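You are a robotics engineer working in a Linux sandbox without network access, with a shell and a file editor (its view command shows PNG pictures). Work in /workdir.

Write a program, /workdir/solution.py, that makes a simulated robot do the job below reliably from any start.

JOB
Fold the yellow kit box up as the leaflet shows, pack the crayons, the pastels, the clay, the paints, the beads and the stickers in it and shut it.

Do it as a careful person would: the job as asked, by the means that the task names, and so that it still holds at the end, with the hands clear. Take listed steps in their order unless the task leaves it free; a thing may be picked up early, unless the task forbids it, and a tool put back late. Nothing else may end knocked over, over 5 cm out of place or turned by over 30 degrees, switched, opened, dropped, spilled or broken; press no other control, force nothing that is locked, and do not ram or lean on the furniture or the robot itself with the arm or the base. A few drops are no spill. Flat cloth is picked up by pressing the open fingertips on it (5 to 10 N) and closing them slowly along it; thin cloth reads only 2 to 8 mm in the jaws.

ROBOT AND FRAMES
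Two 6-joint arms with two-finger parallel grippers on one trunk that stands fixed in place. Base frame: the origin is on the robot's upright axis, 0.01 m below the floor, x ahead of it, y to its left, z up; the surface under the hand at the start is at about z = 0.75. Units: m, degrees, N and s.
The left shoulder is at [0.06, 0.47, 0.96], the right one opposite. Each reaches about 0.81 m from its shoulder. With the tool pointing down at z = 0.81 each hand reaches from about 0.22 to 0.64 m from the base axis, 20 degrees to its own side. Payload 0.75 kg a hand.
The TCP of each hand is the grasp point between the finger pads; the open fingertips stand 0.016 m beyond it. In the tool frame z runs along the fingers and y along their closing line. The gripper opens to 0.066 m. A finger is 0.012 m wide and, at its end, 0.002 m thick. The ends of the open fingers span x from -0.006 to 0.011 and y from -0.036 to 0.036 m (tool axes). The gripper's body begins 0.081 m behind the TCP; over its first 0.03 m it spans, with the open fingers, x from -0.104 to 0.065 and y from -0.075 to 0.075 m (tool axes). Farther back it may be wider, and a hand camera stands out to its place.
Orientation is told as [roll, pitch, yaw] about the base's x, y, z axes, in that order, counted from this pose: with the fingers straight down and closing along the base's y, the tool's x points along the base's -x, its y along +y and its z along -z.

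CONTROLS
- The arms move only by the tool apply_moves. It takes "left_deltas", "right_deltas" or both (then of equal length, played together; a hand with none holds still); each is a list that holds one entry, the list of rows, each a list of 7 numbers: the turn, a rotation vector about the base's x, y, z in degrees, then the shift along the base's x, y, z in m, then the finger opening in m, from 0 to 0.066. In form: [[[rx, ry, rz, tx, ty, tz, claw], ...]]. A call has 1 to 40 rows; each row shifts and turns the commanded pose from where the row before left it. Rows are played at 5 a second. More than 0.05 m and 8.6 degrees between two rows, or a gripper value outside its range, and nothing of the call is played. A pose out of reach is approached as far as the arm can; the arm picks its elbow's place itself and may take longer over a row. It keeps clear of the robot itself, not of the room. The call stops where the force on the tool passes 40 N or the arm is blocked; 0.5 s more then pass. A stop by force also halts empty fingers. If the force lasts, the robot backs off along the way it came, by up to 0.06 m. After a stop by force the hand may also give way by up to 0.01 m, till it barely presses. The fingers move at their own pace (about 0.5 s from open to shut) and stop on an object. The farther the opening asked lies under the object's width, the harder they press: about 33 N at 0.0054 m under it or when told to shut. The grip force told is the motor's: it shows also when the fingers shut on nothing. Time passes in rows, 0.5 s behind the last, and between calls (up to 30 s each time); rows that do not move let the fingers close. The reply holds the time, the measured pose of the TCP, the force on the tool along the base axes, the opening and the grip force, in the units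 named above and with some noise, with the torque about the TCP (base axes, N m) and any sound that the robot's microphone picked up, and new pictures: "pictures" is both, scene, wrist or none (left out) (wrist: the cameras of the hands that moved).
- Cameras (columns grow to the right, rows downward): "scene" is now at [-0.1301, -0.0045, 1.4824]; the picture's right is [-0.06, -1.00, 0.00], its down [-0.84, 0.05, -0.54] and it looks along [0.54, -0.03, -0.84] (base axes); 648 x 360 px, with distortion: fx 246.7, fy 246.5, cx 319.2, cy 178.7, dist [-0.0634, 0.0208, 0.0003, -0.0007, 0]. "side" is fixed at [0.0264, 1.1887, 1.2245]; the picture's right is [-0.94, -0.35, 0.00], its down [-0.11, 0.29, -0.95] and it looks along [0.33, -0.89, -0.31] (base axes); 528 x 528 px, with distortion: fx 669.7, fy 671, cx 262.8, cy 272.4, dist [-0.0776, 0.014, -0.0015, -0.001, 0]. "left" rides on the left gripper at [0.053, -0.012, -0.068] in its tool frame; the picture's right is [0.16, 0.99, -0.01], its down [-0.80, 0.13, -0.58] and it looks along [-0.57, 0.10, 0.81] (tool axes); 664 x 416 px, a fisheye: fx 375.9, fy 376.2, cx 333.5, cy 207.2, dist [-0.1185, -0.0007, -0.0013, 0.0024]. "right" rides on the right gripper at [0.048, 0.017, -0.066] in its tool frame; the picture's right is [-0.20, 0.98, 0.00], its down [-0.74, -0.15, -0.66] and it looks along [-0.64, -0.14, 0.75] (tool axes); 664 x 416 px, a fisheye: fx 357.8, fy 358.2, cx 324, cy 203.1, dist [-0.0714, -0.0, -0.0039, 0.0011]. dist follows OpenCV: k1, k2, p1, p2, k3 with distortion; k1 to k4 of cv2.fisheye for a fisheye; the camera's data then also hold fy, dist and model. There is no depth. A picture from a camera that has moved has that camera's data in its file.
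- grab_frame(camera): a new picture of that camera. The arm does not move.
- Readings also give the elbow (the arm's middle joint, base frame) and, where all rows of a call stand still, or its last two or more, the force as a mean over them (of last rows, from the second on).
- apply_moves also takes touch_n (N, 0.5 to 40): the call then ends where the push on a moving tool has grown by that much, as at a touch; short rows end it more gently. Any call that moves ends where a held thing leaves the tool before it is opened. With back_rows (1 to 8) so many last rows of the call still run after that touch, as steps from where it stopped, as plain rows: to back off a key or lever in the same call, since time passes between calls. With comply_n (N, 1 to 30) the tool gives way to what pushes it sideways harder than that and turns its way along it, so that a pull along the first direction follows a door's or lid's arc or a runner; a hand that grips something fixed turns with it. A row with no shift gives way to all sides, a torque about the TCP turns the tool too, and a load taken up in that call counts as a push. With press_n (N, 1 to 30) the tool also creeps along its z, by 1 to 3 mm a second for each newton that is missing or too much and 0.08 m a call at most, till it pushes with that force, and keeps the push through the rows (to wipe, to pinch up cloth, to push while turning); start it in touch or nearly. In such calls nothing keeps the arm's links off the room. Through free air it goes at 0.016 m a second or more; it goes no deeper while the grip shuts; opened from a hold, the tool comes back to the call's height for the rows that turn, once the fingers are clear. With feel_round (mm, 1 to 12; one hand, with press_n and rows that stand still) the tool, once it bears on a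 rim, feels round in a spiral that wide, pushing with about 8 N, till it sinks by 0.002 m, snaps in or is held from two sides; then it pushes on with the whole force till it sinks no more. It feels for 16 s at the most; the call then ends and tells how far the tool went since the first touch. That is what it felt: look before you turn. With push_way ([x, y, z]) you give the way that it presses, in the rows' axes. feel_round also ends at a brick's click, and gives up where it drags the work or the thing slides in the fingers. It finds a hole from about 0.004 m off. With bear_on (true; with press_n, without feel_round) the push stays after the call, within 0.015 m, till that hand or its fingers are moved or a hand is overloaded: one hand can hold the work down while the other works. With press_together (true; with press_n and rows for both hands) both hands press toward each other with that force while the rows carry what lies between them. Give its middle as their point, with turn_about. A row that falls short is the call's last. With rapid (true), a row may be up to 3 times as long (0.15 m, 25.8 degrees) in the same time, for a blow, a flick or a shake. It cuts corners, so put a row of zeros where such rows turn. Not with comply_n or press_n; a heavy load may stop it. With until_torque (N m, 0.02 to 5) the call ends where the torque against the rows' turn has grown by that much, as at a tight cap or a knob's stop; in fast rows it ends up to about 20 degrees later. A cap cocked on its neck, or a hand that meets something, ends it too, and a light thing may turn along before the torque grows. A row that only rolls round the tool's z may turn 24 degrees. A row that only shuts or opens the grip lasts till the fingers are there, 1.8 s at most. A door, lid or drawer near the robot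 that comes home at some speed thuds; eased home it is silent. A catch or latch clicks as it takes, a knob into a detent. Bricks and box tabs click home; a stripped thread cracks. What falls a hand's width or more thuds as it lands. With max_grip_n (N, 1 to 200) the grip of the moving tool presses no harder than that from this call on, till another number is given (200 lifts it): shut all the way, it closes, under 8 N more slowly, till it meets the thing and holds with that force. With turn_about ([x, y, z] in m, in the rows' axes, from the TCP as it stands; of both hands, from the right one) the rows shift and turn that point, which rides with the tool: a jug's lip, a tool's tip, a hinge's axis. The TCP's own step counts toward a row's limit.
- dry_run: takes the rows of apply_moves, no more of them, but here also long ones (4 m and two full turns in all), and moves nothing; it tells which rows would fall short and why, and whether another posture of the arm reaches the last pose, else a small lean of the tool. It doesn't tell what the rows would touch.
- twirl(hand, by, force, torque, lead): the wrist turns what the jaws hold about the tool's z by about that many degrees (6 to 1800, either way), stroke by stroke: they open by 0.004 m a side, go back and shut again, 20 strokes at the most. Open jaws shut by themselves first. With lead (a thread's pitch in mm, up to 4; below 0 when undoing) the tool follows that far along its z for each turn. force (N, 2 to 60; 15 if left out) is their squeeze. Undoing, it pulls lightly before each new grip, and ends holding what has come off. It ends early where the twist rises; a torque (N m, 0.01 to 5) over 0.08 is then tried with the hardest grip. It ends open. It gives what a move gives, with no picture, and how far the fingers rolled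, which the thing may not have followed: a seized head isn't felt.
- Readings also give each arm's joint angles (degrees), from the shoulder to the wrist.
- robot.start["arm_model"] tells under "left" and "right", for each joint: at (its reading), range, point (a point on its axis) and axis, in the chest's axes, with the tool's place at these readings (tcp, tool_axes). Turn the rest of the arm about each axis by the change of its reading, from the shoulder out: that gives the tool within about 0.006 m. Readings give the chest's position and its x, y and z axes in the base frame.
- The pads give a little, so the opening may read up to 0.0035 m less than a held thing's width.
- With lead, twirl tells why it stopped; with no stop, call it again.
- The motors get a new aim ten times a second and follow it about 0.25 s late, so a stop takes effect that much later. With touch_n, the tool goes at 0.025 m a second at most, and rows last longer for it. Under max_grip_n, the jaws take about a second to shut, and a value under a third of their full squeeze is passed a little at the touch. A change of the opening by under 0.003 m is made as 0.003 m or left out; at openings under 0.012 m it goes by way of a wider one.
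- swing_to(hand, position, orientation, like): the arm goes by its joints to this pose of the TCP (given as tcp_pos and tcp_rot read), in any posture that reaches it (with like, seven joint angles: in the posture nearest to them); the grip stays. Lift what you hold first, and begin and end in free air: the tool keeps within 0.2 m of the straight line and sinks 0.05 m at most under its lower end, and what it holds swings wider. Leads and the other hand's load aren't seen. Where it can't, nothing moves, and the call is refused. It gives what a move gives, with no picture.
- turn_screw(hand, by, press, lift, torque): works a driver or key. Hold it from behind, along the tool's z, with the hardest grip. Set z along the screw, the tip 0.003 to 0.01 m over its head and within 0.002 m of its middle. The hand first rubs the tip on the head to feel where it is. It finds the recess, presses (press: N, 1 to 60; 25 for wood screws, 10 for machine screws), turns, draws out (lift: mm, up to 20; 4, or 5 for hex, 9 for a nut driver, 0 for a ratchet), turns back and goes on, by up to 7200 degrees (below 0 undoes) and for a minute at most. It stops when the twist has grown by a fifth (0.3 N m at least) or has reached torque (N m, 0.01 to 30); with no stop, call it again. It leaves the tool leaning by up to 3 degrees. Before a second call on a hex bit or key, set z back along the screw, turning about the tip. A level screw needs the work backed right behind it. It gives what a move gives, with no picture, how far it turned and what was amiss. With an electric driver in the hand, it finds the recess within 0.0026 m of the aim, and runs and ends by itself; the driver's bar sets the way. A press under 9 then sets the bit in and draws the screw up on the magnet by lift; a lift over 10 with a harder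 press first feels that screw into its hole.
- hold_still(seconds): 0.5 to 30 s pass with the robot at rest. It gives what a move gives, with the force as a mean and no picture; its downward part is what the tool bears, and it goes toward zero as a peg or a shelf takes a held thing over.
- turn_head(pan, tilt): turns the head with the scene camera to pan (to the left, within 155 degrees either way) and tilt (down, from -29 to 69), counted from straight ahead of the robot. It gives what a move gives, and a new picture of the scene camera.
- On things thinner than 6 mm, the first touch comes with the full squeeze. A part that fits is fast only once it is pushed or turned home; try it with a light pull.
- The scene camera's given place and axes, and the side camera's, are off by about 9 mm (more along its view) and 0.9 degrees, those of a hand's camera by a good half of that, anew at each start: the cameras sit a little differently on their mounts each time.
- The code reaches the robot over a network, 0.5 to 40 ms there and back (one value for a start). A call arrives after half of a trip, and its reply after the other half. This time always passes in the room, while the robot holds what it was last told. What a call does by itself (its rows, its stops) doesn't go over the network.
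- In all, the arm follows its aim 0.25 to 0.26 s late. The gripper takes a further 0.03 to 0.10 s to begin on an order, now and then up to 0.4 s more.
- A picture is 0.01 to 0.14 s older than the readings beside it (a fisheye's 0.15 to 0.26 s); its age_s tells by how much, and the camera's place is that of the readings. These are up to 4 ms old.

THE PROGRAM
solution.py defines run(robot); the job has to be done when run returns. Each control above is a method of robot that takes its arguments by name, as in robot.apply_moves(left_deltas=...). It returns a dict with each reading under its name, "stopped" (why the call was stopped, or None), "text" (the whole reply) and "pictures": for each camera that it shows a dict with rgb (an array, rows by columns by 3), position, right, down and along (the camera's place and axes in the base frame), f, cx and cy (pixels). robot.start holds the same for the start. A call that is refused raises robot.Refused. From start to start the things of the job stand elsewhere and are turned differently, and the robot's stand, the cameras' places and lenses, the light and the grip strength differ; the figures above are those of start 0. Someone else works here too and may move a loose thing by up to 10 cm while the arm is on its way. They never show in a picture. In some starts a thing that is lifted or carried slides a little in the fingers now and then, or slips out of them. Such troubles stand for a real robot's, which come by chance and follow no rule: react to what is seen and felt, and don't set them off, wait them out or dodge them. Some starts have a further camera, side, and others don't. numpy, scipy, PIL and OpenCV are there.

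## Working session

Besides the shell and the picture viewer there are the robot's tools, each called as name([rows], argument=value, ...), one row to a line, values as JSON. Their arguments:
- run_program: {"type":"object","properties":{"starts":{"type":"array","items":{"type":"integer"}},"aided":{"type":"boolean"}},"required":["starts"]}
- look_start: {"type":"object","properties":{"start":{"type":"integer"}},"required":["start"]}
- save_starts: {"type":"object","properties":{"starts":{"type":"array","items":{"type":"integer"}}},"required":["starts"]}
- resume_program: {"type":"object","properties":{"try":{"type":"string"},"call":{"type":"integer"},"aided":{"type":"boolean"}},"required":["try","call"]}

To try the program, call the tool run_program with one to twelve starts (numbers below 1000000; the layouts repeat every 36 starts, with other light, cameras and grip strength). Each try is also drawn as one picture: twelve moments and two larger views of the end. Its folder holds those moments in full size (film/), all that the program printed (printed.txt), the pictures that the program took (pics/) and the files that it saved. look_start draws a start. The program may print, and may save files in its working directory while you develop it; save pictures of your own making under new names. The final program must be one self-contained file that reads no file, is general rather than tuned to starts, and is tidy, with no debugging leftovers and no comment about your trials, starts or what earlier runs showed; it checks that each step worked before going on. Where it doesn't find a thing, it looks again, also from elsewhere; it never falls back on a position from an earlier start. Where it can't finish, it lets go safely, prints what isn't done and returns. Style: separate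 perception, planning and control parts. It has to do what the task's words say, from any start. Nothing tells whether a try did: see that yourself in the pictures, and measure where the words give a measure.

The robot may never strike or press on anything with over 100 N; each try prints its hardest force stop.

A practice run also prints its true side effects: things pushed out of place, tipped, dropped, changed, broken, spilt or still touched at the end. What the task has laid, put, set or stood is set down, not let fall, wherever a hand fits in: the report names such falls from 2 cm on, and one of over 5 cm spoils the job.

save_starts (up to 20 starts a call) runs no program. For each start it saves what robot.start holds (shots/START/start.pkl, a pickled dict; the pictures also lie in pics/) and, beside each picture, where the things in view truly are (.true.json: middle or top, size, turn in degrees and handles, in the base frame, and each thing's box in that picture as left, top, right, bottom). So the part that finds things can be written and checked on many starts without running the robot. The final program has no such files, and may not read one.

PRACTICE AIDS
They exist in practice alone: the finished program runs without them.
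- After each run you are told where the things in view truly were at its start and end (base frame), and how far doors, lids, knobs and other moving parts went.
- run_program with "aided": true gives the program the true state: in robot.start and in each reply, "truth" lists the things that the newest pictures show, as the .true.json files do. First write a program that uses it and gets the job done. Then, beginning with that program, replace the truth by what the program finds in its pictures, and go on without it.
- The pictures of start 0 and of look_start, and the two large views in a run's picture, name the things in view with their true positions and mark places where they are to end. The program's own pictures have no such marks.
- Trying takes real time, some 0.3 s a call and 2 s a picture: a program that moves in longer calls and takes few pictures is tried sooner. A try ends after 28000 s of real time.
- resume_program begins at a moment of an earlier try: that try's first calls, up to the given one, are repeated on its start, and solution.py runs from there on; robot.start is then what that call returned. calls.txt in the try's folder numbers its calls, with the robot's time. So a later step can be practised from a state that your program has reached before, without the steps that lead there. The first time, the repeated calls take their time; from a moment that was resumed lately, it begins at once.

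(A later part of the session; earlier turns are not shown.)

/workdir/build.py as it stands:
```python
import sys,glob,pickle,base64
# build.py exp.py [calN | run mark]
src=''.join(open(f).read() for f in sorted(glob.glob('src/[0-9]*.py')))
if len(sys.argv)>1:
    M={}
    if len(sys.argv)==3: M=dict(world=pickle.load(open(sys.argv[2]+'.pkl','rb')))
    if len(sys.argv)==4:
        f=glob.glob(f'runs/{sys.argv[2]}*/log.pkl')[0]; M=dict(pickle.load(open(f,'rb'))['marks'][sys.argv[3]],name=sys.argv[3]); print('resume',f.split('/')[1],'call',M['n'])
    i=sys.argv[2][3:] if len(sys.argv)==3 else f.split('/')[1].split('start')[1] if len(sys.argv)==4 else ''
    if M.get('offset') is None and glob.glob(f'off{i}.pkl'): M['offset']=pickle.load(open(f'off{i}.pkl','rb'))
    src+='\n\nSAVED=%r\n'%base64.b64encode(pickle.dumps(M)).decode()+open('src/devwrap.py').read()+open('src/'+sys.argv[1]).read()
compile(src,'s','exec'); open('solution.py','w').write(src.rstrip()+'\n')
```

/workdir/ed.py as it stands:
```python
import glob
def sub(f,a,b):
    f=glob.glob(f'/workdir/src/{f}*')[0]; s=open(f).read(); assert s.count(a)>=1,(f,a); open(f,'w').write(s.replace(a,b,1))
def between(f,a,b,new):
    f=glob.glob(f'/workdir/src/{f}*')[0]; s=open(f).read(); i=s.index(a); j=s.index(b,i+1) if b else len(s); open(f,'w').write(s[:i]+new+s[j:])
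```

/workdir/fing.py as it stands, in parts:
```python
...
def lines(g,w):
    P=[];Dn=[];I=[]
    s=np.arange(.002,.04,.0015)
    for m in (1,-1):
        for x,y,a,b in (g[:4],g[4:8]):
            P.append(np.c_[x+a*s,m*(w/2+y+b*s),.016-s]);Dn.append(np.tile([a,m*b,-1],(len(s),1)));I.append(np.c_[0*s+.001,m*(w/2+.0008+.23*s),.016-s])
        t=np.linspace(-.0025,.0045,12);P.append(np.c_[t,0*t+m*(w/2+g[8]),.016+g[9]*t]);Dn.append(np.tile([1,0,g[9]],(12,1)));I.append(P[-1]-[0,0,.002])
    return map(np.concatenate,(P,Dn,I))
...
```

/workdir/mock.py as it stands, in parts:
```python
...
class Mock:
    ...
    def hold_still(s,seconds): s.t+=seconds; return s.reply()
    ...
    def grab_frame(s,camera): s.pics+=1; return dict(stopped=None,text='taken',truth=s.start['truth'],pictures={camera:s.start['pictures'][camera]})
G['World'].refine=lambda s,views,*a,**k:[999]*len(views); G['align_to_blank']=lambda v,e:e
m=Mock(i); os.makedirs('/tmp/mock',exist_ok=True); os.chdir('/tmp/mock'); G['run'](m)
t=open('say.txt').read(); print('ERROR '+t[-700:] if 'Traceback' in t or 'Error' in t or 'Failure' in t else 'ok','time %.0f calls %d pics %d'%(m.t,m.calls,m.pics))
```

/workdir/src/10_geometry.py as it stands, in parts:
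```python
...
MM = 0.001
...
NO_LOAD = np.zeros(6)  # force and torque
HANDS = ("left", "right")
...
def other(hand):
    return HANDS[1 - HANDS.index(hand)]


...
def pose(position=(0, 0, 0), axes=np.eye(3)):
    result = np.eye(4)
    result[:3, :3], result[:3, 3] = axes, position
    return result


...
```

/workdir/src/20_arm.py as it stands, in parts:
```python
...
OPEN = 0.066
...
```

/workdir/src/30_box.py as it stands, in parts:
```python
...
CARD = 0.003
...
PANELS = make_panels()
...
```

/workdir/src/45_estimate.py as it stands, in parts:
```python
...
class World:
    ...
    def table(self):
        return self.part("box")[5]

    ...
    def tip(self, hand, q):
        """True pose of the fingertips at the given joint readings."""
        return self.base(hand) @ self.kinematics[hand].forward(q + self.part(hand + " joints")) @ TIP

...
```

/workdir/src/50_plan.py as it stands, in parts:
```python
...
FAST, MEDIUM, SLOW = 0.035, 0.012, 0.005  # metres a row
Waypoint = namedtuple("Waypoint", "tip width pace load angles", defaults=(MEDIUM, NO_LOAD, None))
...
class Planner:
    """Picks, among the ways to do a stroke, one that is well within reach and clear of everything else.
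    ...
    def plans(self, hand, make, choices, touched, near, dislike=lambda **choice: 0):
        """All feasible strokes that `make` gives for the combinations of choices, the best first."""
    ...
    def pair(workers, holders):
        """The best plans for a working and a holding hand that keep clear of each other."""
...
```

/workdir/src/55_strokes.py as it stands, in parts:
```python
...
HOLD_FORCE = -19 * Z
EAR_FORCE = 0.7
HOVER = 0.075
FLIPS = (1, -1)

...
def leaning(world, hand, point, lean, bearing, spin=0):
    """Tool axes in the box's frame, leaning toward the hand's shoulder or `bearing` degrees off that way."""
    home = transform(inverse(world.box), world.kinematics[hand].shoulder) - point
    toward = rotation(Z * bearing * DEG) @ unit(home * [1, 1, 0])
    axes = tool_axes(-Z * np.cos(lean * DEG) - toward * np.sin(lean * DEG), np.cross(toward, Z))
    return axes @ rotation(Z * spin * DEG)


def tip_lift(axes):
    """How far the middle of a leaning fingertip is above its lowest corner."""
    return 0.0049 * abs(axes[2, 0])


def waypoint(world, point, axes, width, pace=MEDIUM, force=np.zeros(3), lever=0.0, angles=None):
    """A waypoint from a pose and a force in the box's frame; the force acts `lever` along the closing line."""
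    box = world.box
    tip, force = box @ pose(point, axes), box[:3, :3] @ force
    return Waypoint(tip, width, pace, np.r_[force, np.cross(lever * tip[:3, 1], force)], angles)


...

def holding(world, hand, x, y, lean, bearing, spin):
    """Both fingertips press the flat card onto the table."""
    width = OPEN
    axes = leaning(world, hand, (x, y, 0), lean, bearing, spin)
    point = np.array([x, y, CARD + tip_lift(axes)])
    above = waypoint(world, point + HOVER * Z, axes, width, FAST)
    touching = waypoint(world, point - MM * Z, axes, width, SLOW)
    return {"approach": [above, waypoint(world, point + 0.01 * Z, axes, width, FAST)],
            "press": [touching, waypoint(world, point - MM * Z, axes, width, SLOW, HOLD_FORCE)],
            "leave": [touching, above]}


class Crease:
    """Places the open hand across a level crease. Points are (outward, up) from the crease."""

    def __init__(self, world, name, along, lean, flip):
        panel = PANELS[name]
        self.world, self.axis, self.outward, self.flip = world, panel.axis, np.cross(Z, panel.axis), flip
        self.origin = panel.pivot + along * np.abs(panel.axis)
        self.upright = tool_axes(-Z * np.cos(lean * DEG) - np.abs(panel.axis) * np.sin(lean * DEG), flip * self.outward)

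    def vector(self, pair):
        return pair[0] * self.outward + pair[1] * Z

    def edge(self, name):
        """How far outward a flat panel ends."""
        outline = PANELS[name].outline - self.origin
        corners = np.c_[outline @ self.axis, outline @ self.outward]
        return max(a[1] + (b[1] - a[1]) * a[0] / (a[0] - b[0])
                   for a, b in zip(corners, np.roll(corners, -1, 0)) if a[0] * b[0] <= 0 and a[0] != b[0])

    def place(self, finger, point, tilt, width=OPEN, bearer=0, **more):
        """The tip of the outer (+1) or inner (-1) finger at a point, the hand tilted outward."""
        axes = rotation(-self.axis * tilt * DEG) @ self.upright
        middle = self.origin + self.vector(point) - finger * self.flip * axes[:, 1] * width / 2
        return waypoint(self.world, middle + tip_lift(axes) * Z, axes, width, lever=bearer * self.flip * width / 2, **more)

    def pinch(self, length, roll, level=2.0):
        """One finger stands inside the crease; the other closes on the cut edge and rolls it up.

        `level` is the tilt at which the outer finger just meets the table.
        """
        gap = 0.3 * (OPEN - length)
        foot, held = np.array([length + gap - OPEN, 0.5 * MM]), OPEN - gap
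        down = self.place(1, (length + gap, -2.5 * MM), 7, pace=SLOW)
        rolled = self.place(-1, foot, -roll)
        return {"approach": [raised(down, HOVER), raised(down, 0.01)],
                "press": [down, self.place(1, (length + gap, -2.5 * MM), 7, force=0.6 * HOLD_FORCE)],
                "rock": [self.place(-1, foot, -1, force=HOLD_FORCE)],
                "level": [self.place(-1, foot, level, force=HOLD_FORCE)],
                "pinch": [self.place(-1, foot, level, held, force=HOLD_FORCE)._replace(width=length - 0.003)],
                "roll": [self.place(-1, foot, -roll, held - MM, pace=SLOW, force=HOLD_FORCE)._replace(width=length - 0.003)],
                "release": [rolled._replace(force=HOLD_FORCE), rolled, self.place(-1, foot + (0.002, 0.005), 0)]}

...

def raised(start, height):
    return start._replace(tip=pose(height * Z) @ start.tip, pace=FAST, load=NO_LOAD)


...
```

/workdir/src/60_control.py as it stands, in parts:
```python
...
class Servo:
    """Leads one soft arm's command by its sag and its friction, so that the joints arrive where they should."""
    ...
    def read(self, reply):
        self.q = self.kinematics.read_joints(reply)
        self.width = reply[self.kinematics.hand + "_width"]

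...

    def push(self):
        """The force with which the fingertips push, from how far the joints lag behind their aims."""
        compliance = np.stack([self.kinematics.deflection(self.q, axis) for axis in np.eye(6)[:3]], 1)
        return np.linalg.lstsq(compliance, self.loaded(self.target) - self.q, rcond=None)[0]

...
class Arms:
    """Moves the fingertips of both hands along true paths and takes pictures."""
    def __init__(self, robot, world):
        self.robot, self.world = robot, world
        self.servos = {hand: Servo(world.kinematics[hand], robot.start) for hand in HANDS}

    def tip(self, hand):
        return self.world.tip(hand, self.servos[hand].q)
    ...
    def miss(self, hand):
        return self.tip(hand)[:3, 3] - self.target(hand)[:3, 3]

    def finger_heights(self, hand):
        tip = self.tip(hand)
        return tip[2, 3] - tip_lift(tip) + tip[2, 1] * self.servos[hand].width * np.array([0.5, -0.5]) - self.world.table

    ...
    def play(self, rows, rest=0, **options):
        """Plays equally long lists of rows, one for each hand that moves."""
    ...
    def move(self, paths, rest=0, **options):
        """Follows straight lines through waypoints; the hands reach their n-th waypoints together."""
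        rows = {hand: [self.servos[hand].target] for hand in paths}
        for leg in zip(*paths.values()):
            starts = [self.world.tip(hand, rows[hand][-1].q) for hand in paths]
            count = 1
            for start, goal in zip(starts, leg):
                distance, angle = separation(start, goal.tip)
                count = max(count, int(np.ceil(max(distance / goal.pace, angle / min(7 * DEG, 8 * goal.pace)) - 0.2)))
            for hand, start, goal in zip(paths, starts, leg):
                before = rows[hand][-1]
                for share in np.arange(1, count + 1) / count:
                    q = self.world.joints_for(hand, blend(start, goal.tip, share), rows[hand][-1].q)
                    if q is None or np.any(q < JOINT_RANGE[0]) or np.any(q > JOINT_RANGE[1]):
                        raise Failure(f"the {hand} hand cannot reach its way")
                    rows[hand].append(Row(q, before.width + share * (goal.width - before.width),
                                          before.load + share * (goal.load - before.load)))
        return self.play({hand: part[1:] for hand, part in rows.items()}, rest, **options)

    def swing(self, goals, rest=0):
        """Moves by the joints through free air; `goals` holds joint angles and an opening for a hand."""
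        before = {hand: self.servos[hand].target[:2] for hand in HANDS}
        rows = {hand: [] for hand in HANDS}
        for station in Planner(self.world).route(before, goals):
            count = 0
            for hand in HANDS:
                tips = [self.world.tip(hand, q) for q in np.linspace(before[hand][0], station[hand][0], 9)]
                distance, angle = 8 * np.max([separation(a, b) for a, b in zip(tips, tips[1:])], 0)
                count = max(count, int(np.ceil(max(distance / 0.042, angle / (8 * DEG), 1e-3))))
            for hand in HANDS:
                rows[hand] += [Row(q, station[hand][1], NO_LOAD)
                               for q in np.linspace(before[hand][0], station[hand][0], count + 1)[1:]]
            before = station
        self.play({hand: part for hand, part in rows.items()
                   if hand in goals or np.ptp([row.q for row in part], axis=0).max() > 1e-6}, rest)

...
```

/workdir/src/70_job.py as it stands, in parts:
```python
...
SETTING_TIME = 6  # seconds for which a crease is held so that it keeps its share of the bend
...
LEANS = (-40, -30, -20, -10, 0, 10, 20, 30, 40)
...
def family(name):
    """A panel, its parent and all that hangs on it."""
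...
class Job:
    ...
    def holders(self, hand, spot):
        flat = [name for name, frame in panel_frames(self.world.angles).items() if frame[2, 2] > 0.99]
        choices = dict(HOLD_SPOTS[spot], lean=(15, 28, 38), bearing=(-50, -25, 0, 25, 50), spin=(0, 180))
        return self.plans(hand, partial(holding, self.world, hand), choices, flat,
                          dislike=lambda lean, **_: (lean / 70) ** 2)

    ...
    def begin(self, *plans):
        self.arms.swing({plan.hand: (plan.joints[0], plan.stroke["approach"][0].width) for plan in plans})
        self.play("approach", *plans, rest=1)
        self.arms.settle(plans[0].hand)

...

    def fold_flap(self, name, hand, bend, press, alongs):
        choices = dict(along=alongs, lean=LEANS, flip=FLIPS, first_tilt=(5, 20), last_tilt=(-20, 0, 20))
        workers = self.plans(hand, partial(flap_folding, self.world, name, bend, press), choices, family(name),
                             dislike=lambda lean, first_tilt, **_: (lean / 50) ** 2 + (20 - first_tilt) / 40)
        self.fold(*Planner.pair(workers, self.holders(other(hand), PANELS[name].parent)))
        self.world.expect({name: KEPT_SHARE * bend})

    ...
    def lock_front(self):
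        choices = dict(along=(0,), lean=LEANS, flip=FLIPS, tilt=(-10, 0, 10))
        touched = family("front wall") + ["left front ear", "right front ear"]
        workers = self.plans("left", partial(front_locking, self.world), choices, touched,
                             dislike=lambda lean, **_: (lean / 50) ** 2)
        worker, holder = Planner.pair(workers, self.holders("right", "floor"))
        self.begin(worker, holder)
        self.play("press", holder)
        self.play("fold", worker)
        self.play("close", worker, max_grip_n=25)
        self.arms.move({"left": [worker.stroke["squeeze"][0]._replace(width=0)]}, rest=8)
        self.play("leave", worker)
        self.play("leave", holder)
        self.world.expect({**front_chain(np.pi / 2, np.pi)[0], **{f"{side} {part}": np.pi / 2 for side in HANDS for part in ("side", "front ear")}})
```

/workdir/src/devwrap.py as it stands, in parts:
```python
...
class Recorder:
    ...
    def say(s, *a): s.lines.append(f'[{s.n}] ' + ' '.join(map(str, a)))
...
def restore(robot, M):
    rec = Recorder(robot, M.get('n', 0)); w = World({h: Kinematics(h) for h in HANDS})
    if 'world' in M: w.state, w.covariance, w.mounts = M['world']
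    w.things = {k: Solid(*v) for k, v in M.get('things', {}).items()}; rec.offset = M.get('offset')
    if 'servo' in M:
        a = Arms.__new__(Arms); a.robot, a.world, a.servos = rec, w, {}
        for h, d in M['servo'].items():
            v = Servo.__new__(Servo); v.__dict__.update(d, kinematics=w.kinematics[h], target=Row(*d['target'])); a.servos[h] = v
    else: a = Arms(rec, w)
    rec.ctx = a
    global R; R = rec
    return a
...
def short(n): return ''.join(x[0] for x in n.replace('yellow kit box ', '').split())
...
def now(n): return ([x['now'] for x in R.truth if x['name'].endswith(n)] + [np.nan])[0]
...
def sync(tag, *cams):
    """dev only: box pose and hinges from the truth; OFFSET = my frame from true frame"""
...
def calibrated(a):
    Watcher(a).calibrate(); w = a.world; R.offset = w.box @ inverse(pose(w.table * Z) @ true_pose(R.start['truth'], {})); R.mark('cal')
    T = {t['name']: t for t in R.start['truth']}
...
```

```bash
cd /workdir
python3 - <<'E'
from ed import *
sub('60','''        self.servos = {hand: Servo(world.kinematics[hand], robot.start) for hand in HANDS}
''','''        self.servos = {hand: Servo(world.kinematics[hand], robot.start) for hand in HANDS}
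        self.rise = dict.fromkeys(HANDS, 0.0)
''')
sub('60','''        rows = {hand: [self.servos[hand].target] for hand in paths}
        for leg in zip(*paths.values()):
''','''        rows = {hand: [self.servos[hand].target] for hand in paths}
        for leg in zip(*([shifted(goal, self.rise[hand] * Z) for goal in path] for hand, path in paths.items())):
''')
sub('60','''    def swing(self, goals, rest=0):
        """Moves by the joints through free air; `goals` holds joint angles and an opening for a hand."""
''','''    def land(self, goals):
        """Lets the hands sink under their waypoints' loads till they bear; later moves keep to the height found."""
        self.rise.update(dict.fromkeys(goals, LANDING))
        for _ in range(8):
            self.move({hand: [goal] for hand, goal in goals.items()}, rest=1)
            for hand in goals:
                self.rise[hand] += self.miss(hand)[2]
            goals = {hand: goal for hand, goal in goals.items() if abs(self.miss(hand)[2]) > 0.5 * MM}
            if not goals:
                return

    def swing(self, goals, rest=0):
        """Moves by the joints through free air; `goals` holds joint angles and an opening for a hand."""
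        self.rise.update(dict.fromkeys(goals, 0.0))
''')
sub('55','HOVER = 0.075\n','HOVER, LANDING = 0.075, 0.003\n')
sub('55','''def raised(start, height):
    return start._replace(tip=pose(height * Z) @ start.tip, pace=FAST, load=NO_LOAD)
''','''def shifted(start, shift):
    return start._replace(tip=pose(shift) @ start.tip)


def raised(start, height):
    return shifted(start, height * Z)._replace(pace=FAST, load=NO_LOAD)
''')
between('55','def holding','class Crease','''def holding(world, hand, x, y, lean, bearing, spin):
    """Both fingertips press the flat card onto the table."""
    axes = leaning(world, hand, (x, y, 0), lean, bearing, spin)
    pressing = waypoint(world, (x, y, CARD + tip_lift(axes)), axes, OPEN, SLOW, HOLD_FORCE)
    return {"approach": [raised(pressing, HOVER), raised(pressing, 0.008)],
            "land": [pressing._replace(load=0.4 * pressing.load)],
            "hold": [pressing],
            "leave": [raised(pressing, 0), raised(pressing, HOVER)]}


''')
between('55','    def pinch','    def push','''    def pinch(self, length, roll, level=1.2, inward=5.0):
        """The outer finger slides up to the cut edge, the inner one stands inside the crease; they close and roll."""
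        def at_edge(gap, down, push):
            return self.place(1, (length + gap, 0), 6, bearer=1, pace=SLOW, force=self.vector((-push, -down)))

        def on_foot(tilt, push):
            return self.place(-1, (length - OPEN, CARD / 2), tilt, bearer=-1, pace=SLOW, force=HOLD_FORCE - push * self.outward)

        rolled = on_foot(-roll, 0)
        return {"approach": [raised(at_edge(0.008, 0, 0), height) for height in (HOVER, 0.008)],
                "land": [at_edge(0.008, 5, 0)],
                "meet": [at_edge(0.004, 2, 2), at_edge(0, 2, inward + 1), at_edge(0, 2, inward + 1), at_edge(0, 16, inward), on_foot(level, inward)],
                "pinch": [on_foot(level, inward)._replace(width=length - 0.004)],
                "roll": [on_foot(-roll, inward)._replace(width=length - 0.004)],
                "release": [rolled, raised(rolled, 0), raised(on_foot(0, 0), 0.005)]}

''')
sub('55','''self.place(1, (length + gap, 0), 6, bearer''','''self.place(1, (length + gap, -CARD / 2), 6, bearer''')
between('70','    def pinch','    def fold_flap','''    def land(self, *plans):
        self.arms.land({plan.hand: plan.stroke["land"][0] for plan in plans if "land" in plan.stroke})
        self.play("hold", *plans)

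    def pinch(self, worker):
        self.play("meet", worker, rest=1)
        self.play("pinch", worker, rest=4, max_grip_n=10)
        self.play("roll", worker, rest=12)
        self.play("release", worker)

    def fold(self, worker, holder):
        self.begin(worker, holder)
        self.land(worker, holder)
        if "pinch" in worker.stroke:
            self.pinch(worker)
        self.play("fold", worker)
        self.robot.hold_still(seconds=SETTING_TIME)
        self.play("unload", worker)
        self.play("leave", worker)
        self.play("leave", holder)

''')
sub('70','''self.play("press", holder)''','''self.land(holder)''')
sub('devwrap','a.robot, a.world, a.servos = rec, w, {}','a.robot, a.world, a.servos, a.rise = rec, w, {}, dict.fromkeys(HANDS, 0.0)')
E
cat > src/e10.py <<'E'
def experiment(a, w):
    calibrated(a); j = Job(a); F = lambda h: '%.0f' % np.linalg.norm(R.last[h + '_wrist_force'])
    for n, h, alongs in (('right side', 'left', (-.07, -.04)), ('left side', 'left', (-.07, -.04)), ('lid flap', 'right', (0, .05, -.05)), ('left lid wing', 'right', (.02, .05)), ('right lid wing', 'right', (.02, .05))):
        S = a.servos[h]
        def make(along, lean, flip):
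            c = Crease(w, n, along, lean, flip); s = c.pinch(c.edge(n), 17); s['leave'] = [s['approach'][0]]; return s
        P = j.plans(h, make, dict(along=alongs, lean=LEANS, flip=FLIPS), family(n), dislike=lambda lean, **_: (lean / 50) ** 2)
        try: W, H = Planner.pair(P, j.holders(other(h), PANELS[n].parent))
        except Failure: R.say('no plan', n, len(P)); continue
        try:
            j.begin(W, H); j.land(W, H); s = ['rise %.1f %.1f' % (a.rise[h] / MM, a.rise[other(h)] / MM), 'F', F(other(h))]
            j.play('meet', W, rest=1); s += [F(h), 'h', (a.finger_heights(h)[::W.choice['flip']] - a.rise[h]) / MM, 'out %.1f' % (a.miss(h) @ a.tip(h)[:3, 1] * W.choice['flip'] / MM)]
            j.play('pinch', W, rest=4, max_grip_n=10); s += ['w %.1f' % (S.width / MM)]
            j.play('roll', W, rest=8); s += ['%.1f' % (S.width / MM), F(h)]; R.grab_frame(camera=h); s.append('a%.1f' % now(n))
            j.play('release', W); j.play('leave', W); j.play('leave', H); R.grab_frame(camera=h); s.append('rest %.1f' % now(n))
        except Failure as e:
            s.append(str(e)[:60]); a.move({k: [raised(Waypoint(a.tip(k), OPEN), .05)] for k in HANDS})
        R.say(short(n), *W.choice.values(), *s); sync('', 'left', 'right'); R.lines.pop()
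E
python3 build.py e10.py && python3 mock.py 1 && cat /tmp/mock/say.txt
```

```text
ERROR     ~~~~~~~~~~~~~~^^^^^^^^^^^^^^^^^^^^^^^^^^^^^^^^^^^^^^^^^^^^^^^^^^^^^^^^^^^^^^^^^^^^^^^^^^^^^^^^^^^^^^
  File "solution.py", line 1220, in move
    raise Failure(f"the {hand} hand cannot reach its way")
Failure: the right hand cannot reach its way

During handling of the above exception, another exception occurred:

Traceback (most recent call last):
  File "solution.py", line 1490, in run
    try: experiment(a, a.world)
         ~~~~~~~~~~^^^^^^^^^^^^
  File "solution.py", line 1545, in experiment
    s.append(str(e)[:60]); a.move({k: [raised(Waypoint(a.tip(k), OPEN), .05)] for k in HANDS})
    ^
UnboundLocalError: cannot access local variable 's' where it is not associated with a value

 time 89 calls 31 pics 14
[31] agreeing [999, 999, 999, 999, 999, 999, 999, 999, 999, 999, 999, 999, 999, 999, 999]
[31] == mark cal t 68.4
[31] table 0.7450 True [-8.2  1.4] [-5.   2.9] [ 4.4 -3.4] [-5.3  0.5] [4. 3.] [3.6 2.7]
[45] ", *plans)
    ~~~~~~~~~^^^^^^^^^^^^^^^^
  File "solution.py", line 1362, in play
    return self.arms.move({plan.hand: plan.stroke[phase] for plan in plans if phase in plan.stroke}, **options)
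           ~~~~~~~~~~~~~~^^^^^^^^^^^^^^^^^^^^^^^^^^^^^^^^^^^^^^^^^^^^^^^^^^^^^^^^^^^^^^^^^^^^^^^^^^^^^^^^^^^^^^
  File "solution.py", line 1220, in move
    raise Failure(f"the {hand} hand cannot reach its way")
Failure: the right hand cannot reach its way

During handling of the above exception, another exception occurred:

Traceback (most recent call last):
  File "solution.py", line 1490, in run
    try: experiment(a, a.world)
         ~~~~~~~~~~^^^^^^^^^^^^
  File "solution.py", line 1545, in experiment
    s.append(str(e)[:60]); a.move({k: [raised(Waypoint(a.tip(k), OPEN), .05)] for k in HANDS})
    ^
UnboundLocalError: cannot access local variable 's' where it is not associated with a value
```

```bash
cd /workdir && python3 - <<'E'
s=open('mock.py').read()
s=s.replace("m=Mock(i);","G['Arms'].land=lambda s,goals:s.move({h:[g] for h,g in goals.items()},rest=6)\nm=Mock(i);").replace("t[-700:]","t[-400:]")
open('mock.py','w').write(s)
E
python3 mock.py 1 && cat /tmp/mock/say.txt | cut -c1-200
```

```text
ok time 112 calls 45 pics 22
[31] agreeing [999, 999, 999, 999, 999, 999, 999, 999, 999, 999, 999, 999, 999, 999, 999]
[31] == mark cal t 68.4
[31] table 0.7450 True [-8.2  1.4] [-5.   2.9] [ 4.4 -3.4] [-5.3  0.5] [4. 3.] [3.6 2.7]
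[47] rs -0.07 -10 -1 rise 0.0 0.0 F 1 1 h [-28.9 -29.7] out -18.4 w 46.0 46.0 1 anan rest nan
[65] ls -0.07 -30 1 rise 0.0 0.0 F 1 1 h [-52.7 -46.2] out -46.8 w 46.0 46.0 1 anan rest nan
[67] no plan lid flap 17
[67] no plan left lid wing 0
[67] no plan right lid wing 34
```

```bash
cd /workdir && sed -i "s/j.holders(other(h), PANELS\[n\].parent))/j.holders(other(h), PANELS[n].parent) or j.holders(other(h), 'floor'))/" src/e10.py && python3 build.py e10.py && python3 mock.py 22 && cat /tmp/mock/say.txt | cut -c1-100
```

```text
ok time 132 calls 59 pics 26
[31] agreeing [999, 999, 999, 999, 999, 999, 999, 999, 999, 999, 999, 999, 999, 999, 999]
[31] == mark cal t 65.80000000000001
[31] table 0.7450 True [-6.1 -3.3] [ 5.6 -0.6] [-3.8 -2.6] [-5.9 -4.7] [ 7.6 -2.9] [ 8.1 -0.4]
[31] no plan right side 0
[47] ls -0.07 0 1 rise 0.0 0.0 F 1 2 h [-28.4 -21.9] out -24.3 w 46.0 46.0 2 a0.0 rest 0.0
[65] lf 0.05 0 -1 rise 0.0 0.0 F 2 1 h [-18.  -19.2] out 3.3 w 38.2 38.2 1 anan rest nan
[83] llw 0.05 20 1 rise 0.0 0.0 F 2 1 h [-42.6 -35.7] out -39.1 w 40.7 40.7 1 anan rest nan
[85] no plan right lid wing 0
```

run_program(starts=[0,1,3,7,13,22], aided=true)

```text
start 0: the program ran to its end; ended at 157 s after 98 calls; force stops 0; side effects: none; picture: runs/025_start0/film.png
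truly, at the start (base frame, m): yellow kit box middle [0.501, 0.004, 0.751], turned 168.0 degrees; crayons middle [0.517, 0.389, 0.759], turned -29.0 degrees; yellow kit box inside top [0.501, 0.002, 0.753], turned 168.0 degrees; pastels middle [0.38, -0.4, 0.759], turned -83.0 degrees; clay middle [0.572, -0.48, 0.761], turned 84.0 degrees; paints middle [0.473, -0.439, 0.758], turned 89.0 degrees; beads middle [0.35, 0.239, 0.761], turned 116.0 degrees; stickers middle [0.608, 0.299, 0.758], turned -93.0 degrees; yellow kit box right front ear middle [0.407, 0.144, 0.751], turned to -0.0 degrees (shut 90.0, open 0.0); yellow kit box right side middle [0.382, 0.029, 0.751], turned to 0.0 degrees (shut 90.0, open 0.0); yellow kit box right lid wing middle [0.344, -0.199, 0.751], turned to 0.0 degrees (shut 90.0, open 0.0); yellow kit box right back ear middle [0.358, -0.085, 0.751], turned to 0.0 degrees (shut 90.0, open 0.0); yellow kit box lid middle [0.453, -0.22, 0.751], turned to 0.0 degrees (shut 90.0, open 0.0); yellow kit box back wall middle [0.477, -0.111, 0.751], turned to -0.0 degrees (shut 90.0, open 0.0); yellow kit box front wall middle [0.526, 0.118, 0.751], turned to -0.0 degrees (shut 90.0, open 0.0); yellow kit box wall top middle [0.532, 0.145, 0.751], turned to -0.0 degrees (shut 90.0, open 0.0)
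truly, at the end (base frame, m): yellow kit box middle [0.506, 0.002, 0.751], turned 168.0 degrees; crayons middle [0.517, 0.389, 0.759], turned -29.0 degrees; yellow kit box inside top [0.505, 0.001, 0.753], turned 168.0 degrees; pastels middle [0.38, -0.4, 0.759], turned -83.0 degrees; clay middle [0.572, -0.48, 0.761], turned 84.0 degrees; paints middle [0.473, -0.439, 0.758], turned 89.0 degrees; beads middle [0.35, 0.239, 0.761], turned 116.0 degrees; stickers middle [0.608, 0.299, 0.758], turned -93.0 degrees; yellow kit box right lid wing middle [0.349, -0.201, 0.752], turned to 0.3 degrees (shut 90.0, open 0.0); yellow kit box front wall middle [0.53, 0.117, 0.751], turned to -0.0 degrees (shut 90.0, open 0.0); yellow kit box right front ear middle [0.411, 0.143, 0.755], turned to 0.0 degrees (shut 90.0, open 0.0); yellow kit box wall top middle [0.536, 0.144, 0.751], turned to 0.0 degrees (shut 90.0, open 0.0); yellow kit box right side middle [0.387, 0.028, 0.755], turned to 7.7 degrees (shut 90.0, open 0.0); yellow kit box lid middle [0.458, -0.221, 0.751], turned to -0.0 degrees (shut 90.0, open 0.0); yellow kit box inner wall middle [0.542, 0.172, 0.751], turned to 0.0 degrees (shut 90.0, open 0.0); yellow kit box right back ear middle [0.363, -0.086, 0.755], turned to 0.0 degrees (shut 90.0, open 0.0)
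truly, parts that move: yellow kit box right front ear turns from 90 (shut) to 0 (open) degrees: -0 at the start, -0 to -0 on the way, 0 at the end; yellow kit box right side turns from 90 (shut) to 0 (open) degrees: 0 at the start, 0 to 24.1 on the way, 7.7 at the end; yellow kit box right lid wing turns from 90 (shut) to 0 (open) degrees: 0 at the start, 0 to 0.3 on the way, 0.3 at the end; yellow kit box right back ear turns from 90 (shut) to 0 (open) degrees: 0 at the start, 0 to 0 on the way, 0 at the end; yellow kit box lid turns from 90 (shut) to 0 (open) degrees: 0 at the start, 0 to 0 on the way, -0 at the end; yellow kit box back wall turns from 90 (shut) to 0 (open) degrees: -0 at the start, -0 to -0 on the way, -0 at the end; yellow kit box front wall turns from 90 (shut) to 0 (open) degrees: -0 at the start, -0 to -0 on the way, -0 at the end; yellow kit box wall top turns from 90 (shut) to 0 (open) degrees: -0 at the start, -0 to -0 on the way, 0 at the end

start 1: the program ran to its end; ended at 161 s after 94 calls; force stops 0; side effects: none; picture: runs/025_start1/film.png
truly, at the start (base frame, m): yellow kit box middle [0.439, 0.0, 0.75], turned -169.0 degrees; crayons middle [0.403, 0.405, 0.757], turned -76.0 degrees; yellow kit box inside top [0.44, -0.002, 0.752], turned -169.0 degrees; pastels middle [0.587, 0.298, 0.758], turned -150.0 degrees; clay middle [0.333, -0.355, 0.76], turned 172.0 degrees; paints middle [0.335, 0.305, 0.758], turned -150.0 degrees; beads middle [0.621, -0.319, 0.759], turned -76.0 degrees; stickers middle [0.584, -0.494, 0.756], turned -10.0 degrees; yellow kit box right back ear middle [0.342, -0.138, 0.75], turned to 0.0 degrees (shut 90.0, open 0.0); yellow kit box right lid wing middle [0.374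, -0.249, 0.75], turned to 0.0 degrees (shut 90.0, open 0.0); yellow kit box back wall middle [0.462, -0.115, 0.75], turned to -0.0 degrees (shut 90.0, open 0.0); yellow kit box lid middle [0.483, -0.225, 0.75], turned to 0.0 degrees (shut 90.0, open 0.0); yellow kit box right front ear middle [0.298, 0.092, 0.75], turned to -0.0 degrees (shut 90.0, open 0.0); yellow kit box front wall middle [0.417, 0.114, 0.75], turned to -0.0 degrees (shut 90.0, open 0.0); yellow kit box wall top middle [0.412, 0.142, 0.75], turned to -0.0 degrees (shut 90.0, open 0.0); yellow kit box inner wall middle [0.407, 0.17, 0.75], turned to 0.0 degrees (shut 90.0, open 0.0)
truly, at the end (base frame, m): yellow kit box middle [0.443, 0.0, 0.75], turned -168.0 degrees; crayons middle [0.403, 0.405, 0.757], turned -76.0 degrees; yellow kit box inside top [0.443, -0.002, 0.752], turned -168.0 degrees; pastels middle [0.587, 0.298, 0.758], turned -150.0 degrees; clay middle [0.333, -0.355, 0.76], turned 172.0 degrees; paints middle [0.335, 0.305, 0.758], turned -150.0 degrees; beads middle [0.621, -0.319, 0.759], turned -76.0 degrees; stickers middle [0.584, -0.494, 0.756], turned -10.0 degrees; yellow kit box right lid wing middle [0.381, -0.249, 0.752], turned to 6.3 degrees (shut 90.0, open 0.0); yellow kit box front wall middle [0.419, 0.114, 0.75], turned to 0.0 degrees (shut 90.0, open 0.0); yellow kit box wall top middle [0.413, 0.142, 0.75], turned to -0.0 degrees (shut 90.0, open 0.0); yellow kit box right front ear middle [0.3, 0.09, 0.75], turned to 0.0 degrees (shut 90.0, open 0.0); yellow kit box right side middle [0.324, -0.025, 0.75], turned to 0.1 degrees (shut 90.0, open 0.0); yellow kit box inner wall middle [0.408, 0.17, 0.75], turned to -0.0 degrees (shut 90.0, open 0.0);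 yellow kit box lid middle [0.489, -0.223, 0.75], turned to 0.0 degrees (shut 90.0, open 0.0); yellow kit box right back ear middle [0.348, -0.138, 0.75], turned to 0.0 degrees (shut 90.0, open 0.0)
truly, parts that move: yellow kit box right back ear turns from 90 (shut) to 0 (open) degrees: 0 at the start, 0 to 0 on the way, 0 at the end; yellow kit box right lid wing turns from 90 (shut) to 0 (open) degrees: 0 at the start, 0 to 6.3 on the way, 6.3 at the end; yellow kit box back wall turns from 90 (shut) to 0 (open) degrees: -0 at the start, -0 to -0 on the way, 0 at the end; yellow kit box lid turns from 90 (shut) to 0 (open) degrees: 0 at the start, 0 to 0 on the way, 0 at the end; yellow kit box right front ear turns from 90 (shut) to 0 (open) degrees: -0 at the start, -0 to -0 on the way, 0 at the end; yellow kit box front wall turns from 90 (shut) to 0 (open) degrees: -0 at the start, -0 to -0 on the way, 0 at the end; yellow kit box wall top turns from 90 (shut) to 0 (open) degrees: -0 at the start, -0 to -0 on the way, -0 at the end; yellow kit box inner wall turns from 90 (shut) to 0 (open) degrees: 0 at the start, 0 to 0 on the way, -0 at the end

start 3: the program ran to its end; ended at 147 s after 85 calls; force stops 1, the hardest at 40 N; side effects: none; picture: runs/025_start3/film.png
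truly, at the start (base frame, m): yellow kit box middle [0.436, -0.042, 0.743], turned -158.0 degrees; crayons middle [0.553, -0.574, 0.751], turned -6.0 degrees; yellow kit box inside top [0.437, -0.044, 0.744], turned -158.0 degrees; pastels middle [0.519, 0.263, 0.75], turned 11.0 degrees; clay middle [0.581, -0.473, 0.751], turned 167.0 degrees; paints middle [0.617, 0.191, 0.75], turned -61.0 degrees; beads middle [0.331, -0.421, 0.751], turned 158.0 degrees; stickers middle [0.401, 0.407, 0.749], turned -26.0 degrees; yellow kit box front wall middle [0.394, 0.066, 0.743], turned to -0.0 degrees (shut 90.0, open 0.0); yellow kit box wall top middle [0.383, 0.093, 0.743], turned to -0.0 degrees (shut 90.0, open 0.0); yellow kit box inner wall middle [0.373, 0.119, 0.743], turned to 0.0 degrees (shut 90.0, open 0.0); yellow kit box right front ear middle [0.28, 0.022, 0.743], turned to -0.0 degrees (shut 90.0, open 0.0); yellow kit box right back ear middle [0.366, -0.195, 0.743], turned to 0.0 degrees (shut 90.0, open 0.0); yellow kit box right side middle [0.323, -0.087, 0.743], turned to 0.0 degrees (shut 90.0, open 0.0); yellow kit box right lid wing middle [0.418, -0.299, 0.743], turned to 0.0 degrees (shut 90.0, open 0.0); yellow kit box back wall middle [0.479, -0.151, 0.743], turned to -0.0 degrees (shut 90.0, open 0.0)
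truly, at the end (base frame, m): yellow kit box middle [0.441, -0.044, 0.743], turned -159.0 degrees; crayons middle [0.553, -0.574, 0.751], turned -6.0 degrees; yellow kit box inside top [0.441, -0.045, 0.744], turned -159.0 degrees; pastels middle [0.519, 0.263, 0.75], turned 11.0 degrees; clay middle [0.581, -0.473, 0.751], turned 167.0 degrees; paints middle [0.617, 0.191, 0.75], turned -61.0 degrees; beads middle [0.331, -0.421, 0.751], turned 158.0 degrees; stickers middle [0.401, 0.407, 0.749], turned -26.0 degrees; yellow kit box right lid wing middle [0.417, -0.3, 0.743], turned to 0.1 degrees (shut 90.0, open 0.0); yellow kit box front wall middle [0.4, 0.066, 0.743], turned to 0.1 degrees (shut 90.0, open 0.0); yellow kit box lid middle [0.521, -0.258, 0.743], turned to 0.0 degrees (shut 90.0, open 0.0); yellow kit box lid flap middle [0.558, -0.357, 0.747], turned to 10.9 degrees (shut 90.0, open 0.0); yellow kit box right side middle [0.327, -0.087, 0.743], turned to 0.9 degrees (shut 90.0, open 0.0); yellow kit box wall top middle [0.39, 0.092, 0.743], turned to -0.0 degrees (shut 90.0, open 0.0); yellow kit box right front ear middle [0.286, 0.024, 0.743], turned to 0.0 degrees (shut 90.0, open 0.0); yellow kit box inner wall middle [0.38, 0.118, 0.743], turned to -0.0 degrees (shut 90.0, open 0.0)
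truly, parts that move: yellow kit box front wall turns from 90 (shut) to 0 (open) degrees: -0 at the start, -0 to 0.1 on the way, 0.1 at the end; yellow kit box wall top turns from 90 (shut) to 0 (open) degrees: -0 at the start, -0 to -0 on the way, -0 at the end; yellow kit box inner wall turns from 90 (shut) to 0 (open) degrees: 0 at the start, 0 to 0 on the way, -0 at the end; yellow kit box right front ear turns from 90 (shut) to 0 (open) degrees: -0 at the start, -0 to -0 on the way, 0 at the end; yellow kit box right back ear turns from 90 (shut) to 0 (open) degrees: 0 at the start, 0 to 0 on the way, 0 at the end; yellow kit box right side turns from 90 (shut) to 0 (open) degrees: 0 at the start, 0 to 1 on the way, 0.9 at the end; yellow kit box right lid wing turns from 90 (shut) to 0 (open) degrees: 0 at the start, 0 to 0.1 on the way, 0.1 at the end; yellow kit box back wall turns from 90 (shut) to 0 (open) degrees: -0 at the start, -0 to -0 on the way, -0 at the end

start 7: the program ran to its end; ended at 163 s after 99 calls; force stops 0; side effects: none; picture: runs/025_start7/film.png
truly, at the start (base frame, m): yellow kit box middle [0.388, 0.007, 0.734], turned -169.0 degrees; crayons middle [0.537, 0.321, 0.741], turned -49.0 degrees; yellow kit box inside top [0.389, 0.006, 0.736], turned -169.0 degrees; pastels middle [0.523, -0.476, 0.743], turned -64.0 degrees; clay middle [0.432, -0.452, 0.743], turned 159.0 degrees; paints middle [0.379, 0.346, 0.741], turned 5.0 degrees; beads middle [0.431, 0.293, 0.743], turned -88.0 degrees; stickers middle [0.335, -0.374, 0.74], turned 150.0 degrees; yellow kit box front wall middle [0.365, 0.122, 0.734], turned to -0.0 degrees (shut 90.0, open 0.0); yellow kit box wall top middle [0.36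, 0.15, 0.734], turned to -0.0 degrees (shut 90.0, open 0.0); yellow kit box inner wall middle [0.354, 0.177, 0.734], turned to 0.0 degrees (shut 90.0, open 0.0); yellow kit box right front ear middle [0.246, 0.099, 0.734], turned to -0.0 degrees (shut 90.0, open 0.0); yellow kit box right back ear middle [0.292, -0.131, 0.734], turned to 0.0 degrees (shut 90.0, open 0.0); yellow kit box right side middle [0.269, -0.017, 0.734], turned to 0.0 degrees (shut 90.0, open 0.0); yellow kit box right lid wing middle [0.324, -0.242, 0.734], turned to 0.0 degrees (shut 90.0, open 0.0); yellow kit box left front ear middle [0.484, 0.146, 0.734], turned to -0.0 degrees (shut 90.0, open 0.0)
truly, at the end (base frame, m): yellow kit box middle [0.387, 0.006, 0.734], turned -168.0 degrees; crayons middle [0.537, 0.321, 0.741], turned -49.0 degrees; yellow kit box inside top [0.388, 0.005, 0.736], turned -168.0 degrees; pastels middle [0.523, -0.476, 0.743], turned -64.0 degrees; clay middle [0.432, -0.452, 0.743], turned 159.0 degrees; paints middle [0.379, 0.346, 0.741], turned 5.0 degrees; beads middle [0.431, 0.293, 0.743], turned -88.0 degrees; stickers middle [0.335, -0.374, 0.74], turned 150.0 degrees; yellow kit box right lid wing middle [0.328, -0.244, 0.734], turned to 0.1 degrees (shut 90.0, open 0.0); yellow kit box front wall middle [0.362, 0.12, 0.734], turned to 0.0 degrees (shut 90.0, open 0.0); yellow kit box wall top middle [0.356, 0.148, 0.734], turned to -0.0 degrees (shut 90.0, open 0.0); yellow kit box left front ear middle [0.481, 0.147, 0.734], turned to 0.0 degrees (shut 90.0, open 0.0); yellow kit box left side middle [0.506, 0.033, 0.734], turned to 0.0 degrees (shut 90.0, open 0.0); yellow kit box inner wall middle [0.35, 0.175, 0.734], turned to -0.0 degrees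 (shut 90.0, open 0.0); yellow kit box lid middle [0.437, -0.216, 0.734], turned to 0.0 degrees (shut 90.0, open 0.0); yellow kit box right back ear middle [0.294, -0.133, 0.734], turned to 0.0 degrees (shut 90.0, open 0.0)
truly, parts that move: yellow kit box front wall turns from 90 (shut) to 0 (open) degrees: -0 at the start, -0 to -0 on the way, 0 at the end; yellow kit box wall top turns from 90 (shut) to 0 (open) degrees: -0 at the start, -0 to -0 on the way, -0 at the end; yellow kit box inner wall turns from 90 (shut) to 0 (open) degrees: 0 at the start, 0 to 0 on the way, -0 at the end; yellow kit box right front ear turns from 90 (shut) to 0 (open) degrees: -0 at the start, -0 to -0 on the way, 0 at the end; yellow kit box right back ear turns from 90 (shut) to 0 (open) degrees: 0 at the start, 0 to 0 on the way, 0 at the end; yellow kit box right side turns from 90 (shut) to 0 (open) degrees: 0 at the start, 0 to 0 on the way, 0 at the end; yellow kit box right lid wing turns from 90 (shut) to 0 (open) degrees: 0 at the start, 0 to 0.1 on the way, 0.1 at the end; yellow kit box left front ear turns from 90 (shut) to 0 (open) degrees: -0 at the start, -0 to -0 on the way, 0 at the end

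start 13: the program ran to its end; ended at 165 s after 100 calls; force stops 0; side effects: none; picture: runs/025_start13/film.png
truly, at the start (base frame, m): yellow kit box middle [0.427, 0.007, 0.742], turned 177.0 degrees; crayons middle [0.321, -0.401, 0.75], turned 152.0 degrees; yellow kit box inside top [0.427, 0.005, 0.744], turned 177.0 degrees; pastels middle [0.453, -0.433, 0.75], turned 82.0 degrees; clay middle [0.381, 0.391, 0.751], turned -132.0 degrees; paints middle [0.679, -0.338, 0.75], turned 122.0 degrees; beads middle [0.411, 0.242, 0.751], turned -165.0 degrees; stickers middle [0.261, 0.245, 0.749], turned -24.0 degrees; yellow kit box right front ear middle [0.311, 0.13, 0.742], turned to -0.0 degrees (shut 90.0, open 0.0); yellow kit box right back ear middle [0.3, -0.104, 0.742], turned to 0.0 degrees (shut 90.0, open 0.0); yellow kit box front wall middle [0.433, 0.123, 0.742], turned to -0.0 degrees (shut 90.0, open 0.0); yellow kit box wall top middle [0.434, 0.152, 0.742], turned to -0.0 degrees (shut 90.0, open 0.0); yellow kit box inner wall middle [0.435, 0.179, 0.742], turned to 0.0 degrees (shut 90.0, open 0.0); yellow kit box right side middle [0.305, 0.012, 0.742], turned to 0.0 degrees (shut 90.0, open 0.0); yellow kit box right lid wing middle [0.304, -0.219, 0.742], turned to 0.0 degrees (shut 90.0, open 0.0); yellow kit box back wall middle [0.421, -0.11, 0.742], turned to -0.0 degrees (shut 90.0, open 0.0)
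truly, at the end (base frame, m): yellow kit box middle [0.429, 0.006, 0.742], turned 177.0 degrees; crayons middle [0.321, -0.401, 0.75], turned 152.0 degrees; yellow kit box inside top [0.429, 0.004, 0.744], turned 177.0 degrees; pastels middle [0.453, -0.433, 0.75], turned 82.0 degrees; clay middle [0.381, 0.391, 0.751], turned -132.0 degrees; paints middle [0.679, -0.338, 0.75], turned 122.0 degrees; beads middle [0.411, 0.242, 0.751], turned -165.0 degrees; stickers middle [0.261, 0.245, 0.749], turned -24.0 degrees; yellow kit box right lid wing middle [0.304, -0.219, 0.742], turned to 0.1 degrees (shut 90.0, open 0.0); yellow kit box front wall middle [0.435, 0.123, 0.742], turned to 0.0 degrees (shut 90.0, open 0.0); yellow kit box wall top middle [0.437, 0.151, 0.742], turned to -0.0 degrees (shut 90.0, open 0.0); yellow kit box inner wall middle [0.438, 0.179, 0.742], turned to -0.0 degrees (shut 90.0, open 0.0); yellow kit box lid middle [0.416, -0.222, 0.742], turned to -0.0 degrees (shut 90.0, open 0.0); yellow kit box right front ear middle [0.314, 0.13, 0.746], turned to 0.0 degrees (shut 90.0, open 0.0); yellow kit box left front ear middle [0.557, 0.116, 0.742], turned to 0.0 degrees (shut 90.0, open 0.0); yellow kit box right back ear middle [0.301, -0.103, 0.746], turned to 0.0 degrees (shut 90.0, open 0.0)
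truly, parts that move: yellow kit box right front ear turns from 90 (shut) to 0 (open) degrees: -0 at the start, -0 to -0 on the way, 0 at the end; yellow kit box right back ear turns from 90 (shut) to 0 (open) degrees: 0 at the start, 0 to 0 on the way, 0 at the end; yellow kit box front wall turns from 90 (shut) to 0 (open) degrees: -0 at the start, -0 to -0 on the way, 0 at the end; yellow kit box wall top turns from 90 (shut) to 0 (open) degrees: -0 at the start, -0 to -0 on the way, -0 at the end; yellow kit box inner wall turns from 90 (shut) to 0 (open) degrees: 0 at the start, 0 to 0 on the way, -0 at the end; yellow kit box right side turns from 90 (shut) to 0 (open) degrees: 0 at the start, 0 to 25.5 on the way, 8.2 at the end; yellow kit box right lid wing turns from 90 (shut) to 0 (open) degrees: 0 at the start, 0 to 0.1 on the way, 0.1 at the end; yellow kit box back wall turns from 90 (shut) to 0 (open) degrees: -0 at the start, -0 to -0 on the way, 0 at the end

start 22: the program ran to its end; ended at 146 s after 79 calls; force stops 0; side effects: none; picture: runs/025_start22/film.png
truly, at the start (base frame, m): yellow kit box middle [0.364, 0.208, 0.736], turned -179.0 degrees; crayons middle [0.417, 0.517, 0.743], turned 122.0 degrees; yellow kit box inside top [0.364, 0.207, 0.738], turned -179.0 degrees; pastels middle [0.438, -0.211, 0.744], turned 129.0 degrees; clay middle [0.269, 0.457, 0.745], turned 68.0 degrees; paints middle [0.242, 0.55, 0.744], turned 112.0 degrees; beads middle [0.388, -0.304, 0.745], turned -6.0 degrees; stickers middle [0.543, -0.378, 0.743], turned 26.0 degrees; yellow kit box front wall middle [0.363, 0.325, 0.736], turned to -0.0 degrees (shut 90.0, open 0.0); yellow kit box wall top middle [0.363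, 0.353, 0.736], turned to -0.0 degrees (shut 90.0, open 0.0); yellow kit box inner wall middle [0.362, 0.381, 0.736], turned to 0.0 degrees (shut 90.0, open 0.0); yellow kit box left front ear middle [0.484, 0.327, 0.736], turned to -0.0 degrees (shut 90.0, open 0.0); yellow kit box right lid wing middle [0.256, -0.025, 0.736], turned to 0.0 degrees (shut 90.0, open 0.0); yellow kit box lid middle [0.367, -0.02, 0.736], turned to 0.0 degrees (shut 90.0, open 0.0); yellow kit box left side middle [0.486, 0.21, 0.736], turned to 0.0 degrees (shut 90.0, open 0.0); yellow kit box right front ear middle [0.241, 0.324, 0.736], turned to -0.0 degrees (shut 90.0, open 0.0)
truly, at the end (base frame, m): yellow kit box middle [0.363, 0.21, 0.736], turned -179.0 degrees; crayons middle [0.417, 0.517, 0.743], turned 122.0 degrees; yellow kit box inside top [0.363, 0.208, 0.738], turned -179.0 degrees; pastels middle [0.438, -0.211, 0.744], turned 129.0 degrees; clay middle [0.269, 0.457, 0.745], turned 68.0 degrees; paints middle [0.242, 0.55, 0.744], turned 112.0 degrees; beads middle [0.388, -0.304, 0.745], turned -6.0 degrees; stickers middle [0.543, -0.378, 0.743], turned 26.0 degrees; yellow kit box left lid wing middle [0.478, -0.02, 0.737], turned to 0.8 degrees (shut 90.0, open 0.0); yellow kit box lid middle [0.367, -0.018, 0.736], turned to 0.0 degrees (shut 90.0, open 0.0); yellow kit box back wall middle [0.365, 0.093, 0.736], turned to -0.0 degrees (shut 90.0, open 0.0); yellow kit box right lid wing middle [0.255, -0.024, 0.736], turned to 0.1 degrees (shut 90.0, open 0.0); yellow kit box right back ear middle [0.244, 0.092, 0.736], turned to 0.0 degrees (shut 90.0, open 0.0); yellow kit box lid flap middle [0.369, -0.125, 0.74], turned to 10.0 degrees (shut 90.0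, open 0.0); kit box leaflet middle [0.648, 0.036, 0.868], turned -87.0 degrees; yellow kit box left back ear middle [0.486, 0.096, 0.74], turned to 0.1 degrees (shut 90.0, open 0.0)
truly, parts that move: yellow kit box front wall turns from 90 (shut) to 0 (open) degrees: -0 at the start, -0 to -0 on the way, 0 at the end; yellow kit box wall top turns from 90 (shut) to 0 (open) degrees: -0 at the start, -0 to -0 on the way, 0 at the end; yellow kit box inner wall turns from 90 (shut) to 0 (open) degrees: 0 at the start, 0 to 0 on the way, 0 at the end; yellow kit box left front ear turns from 90 (shut) to 0 (open) degrees: -0 at the start, -0 to -0 on the way, 0 at the end; yellow kit box right lid wing turns from 90 (shut) to 0 (open) degrees: 0 at the start, 0 to 0.1 on the way, 0.1 at the end; yellow kit box lid turns from 90 (shut) to 0 (open) degrees: 0 at the start, 0 to 0.1 on the way, 0 at the end; yellow kit box left side turns from 90 (shut) to 0 (open) degrees: 0 at the start, 0 to 23.9 on the way, 7 at the end; yellow kit box right front ear turns from 90 (shut) to 0 (open) degrees: -0 at the start, -0 to -0 on the way, -0 at the end
```

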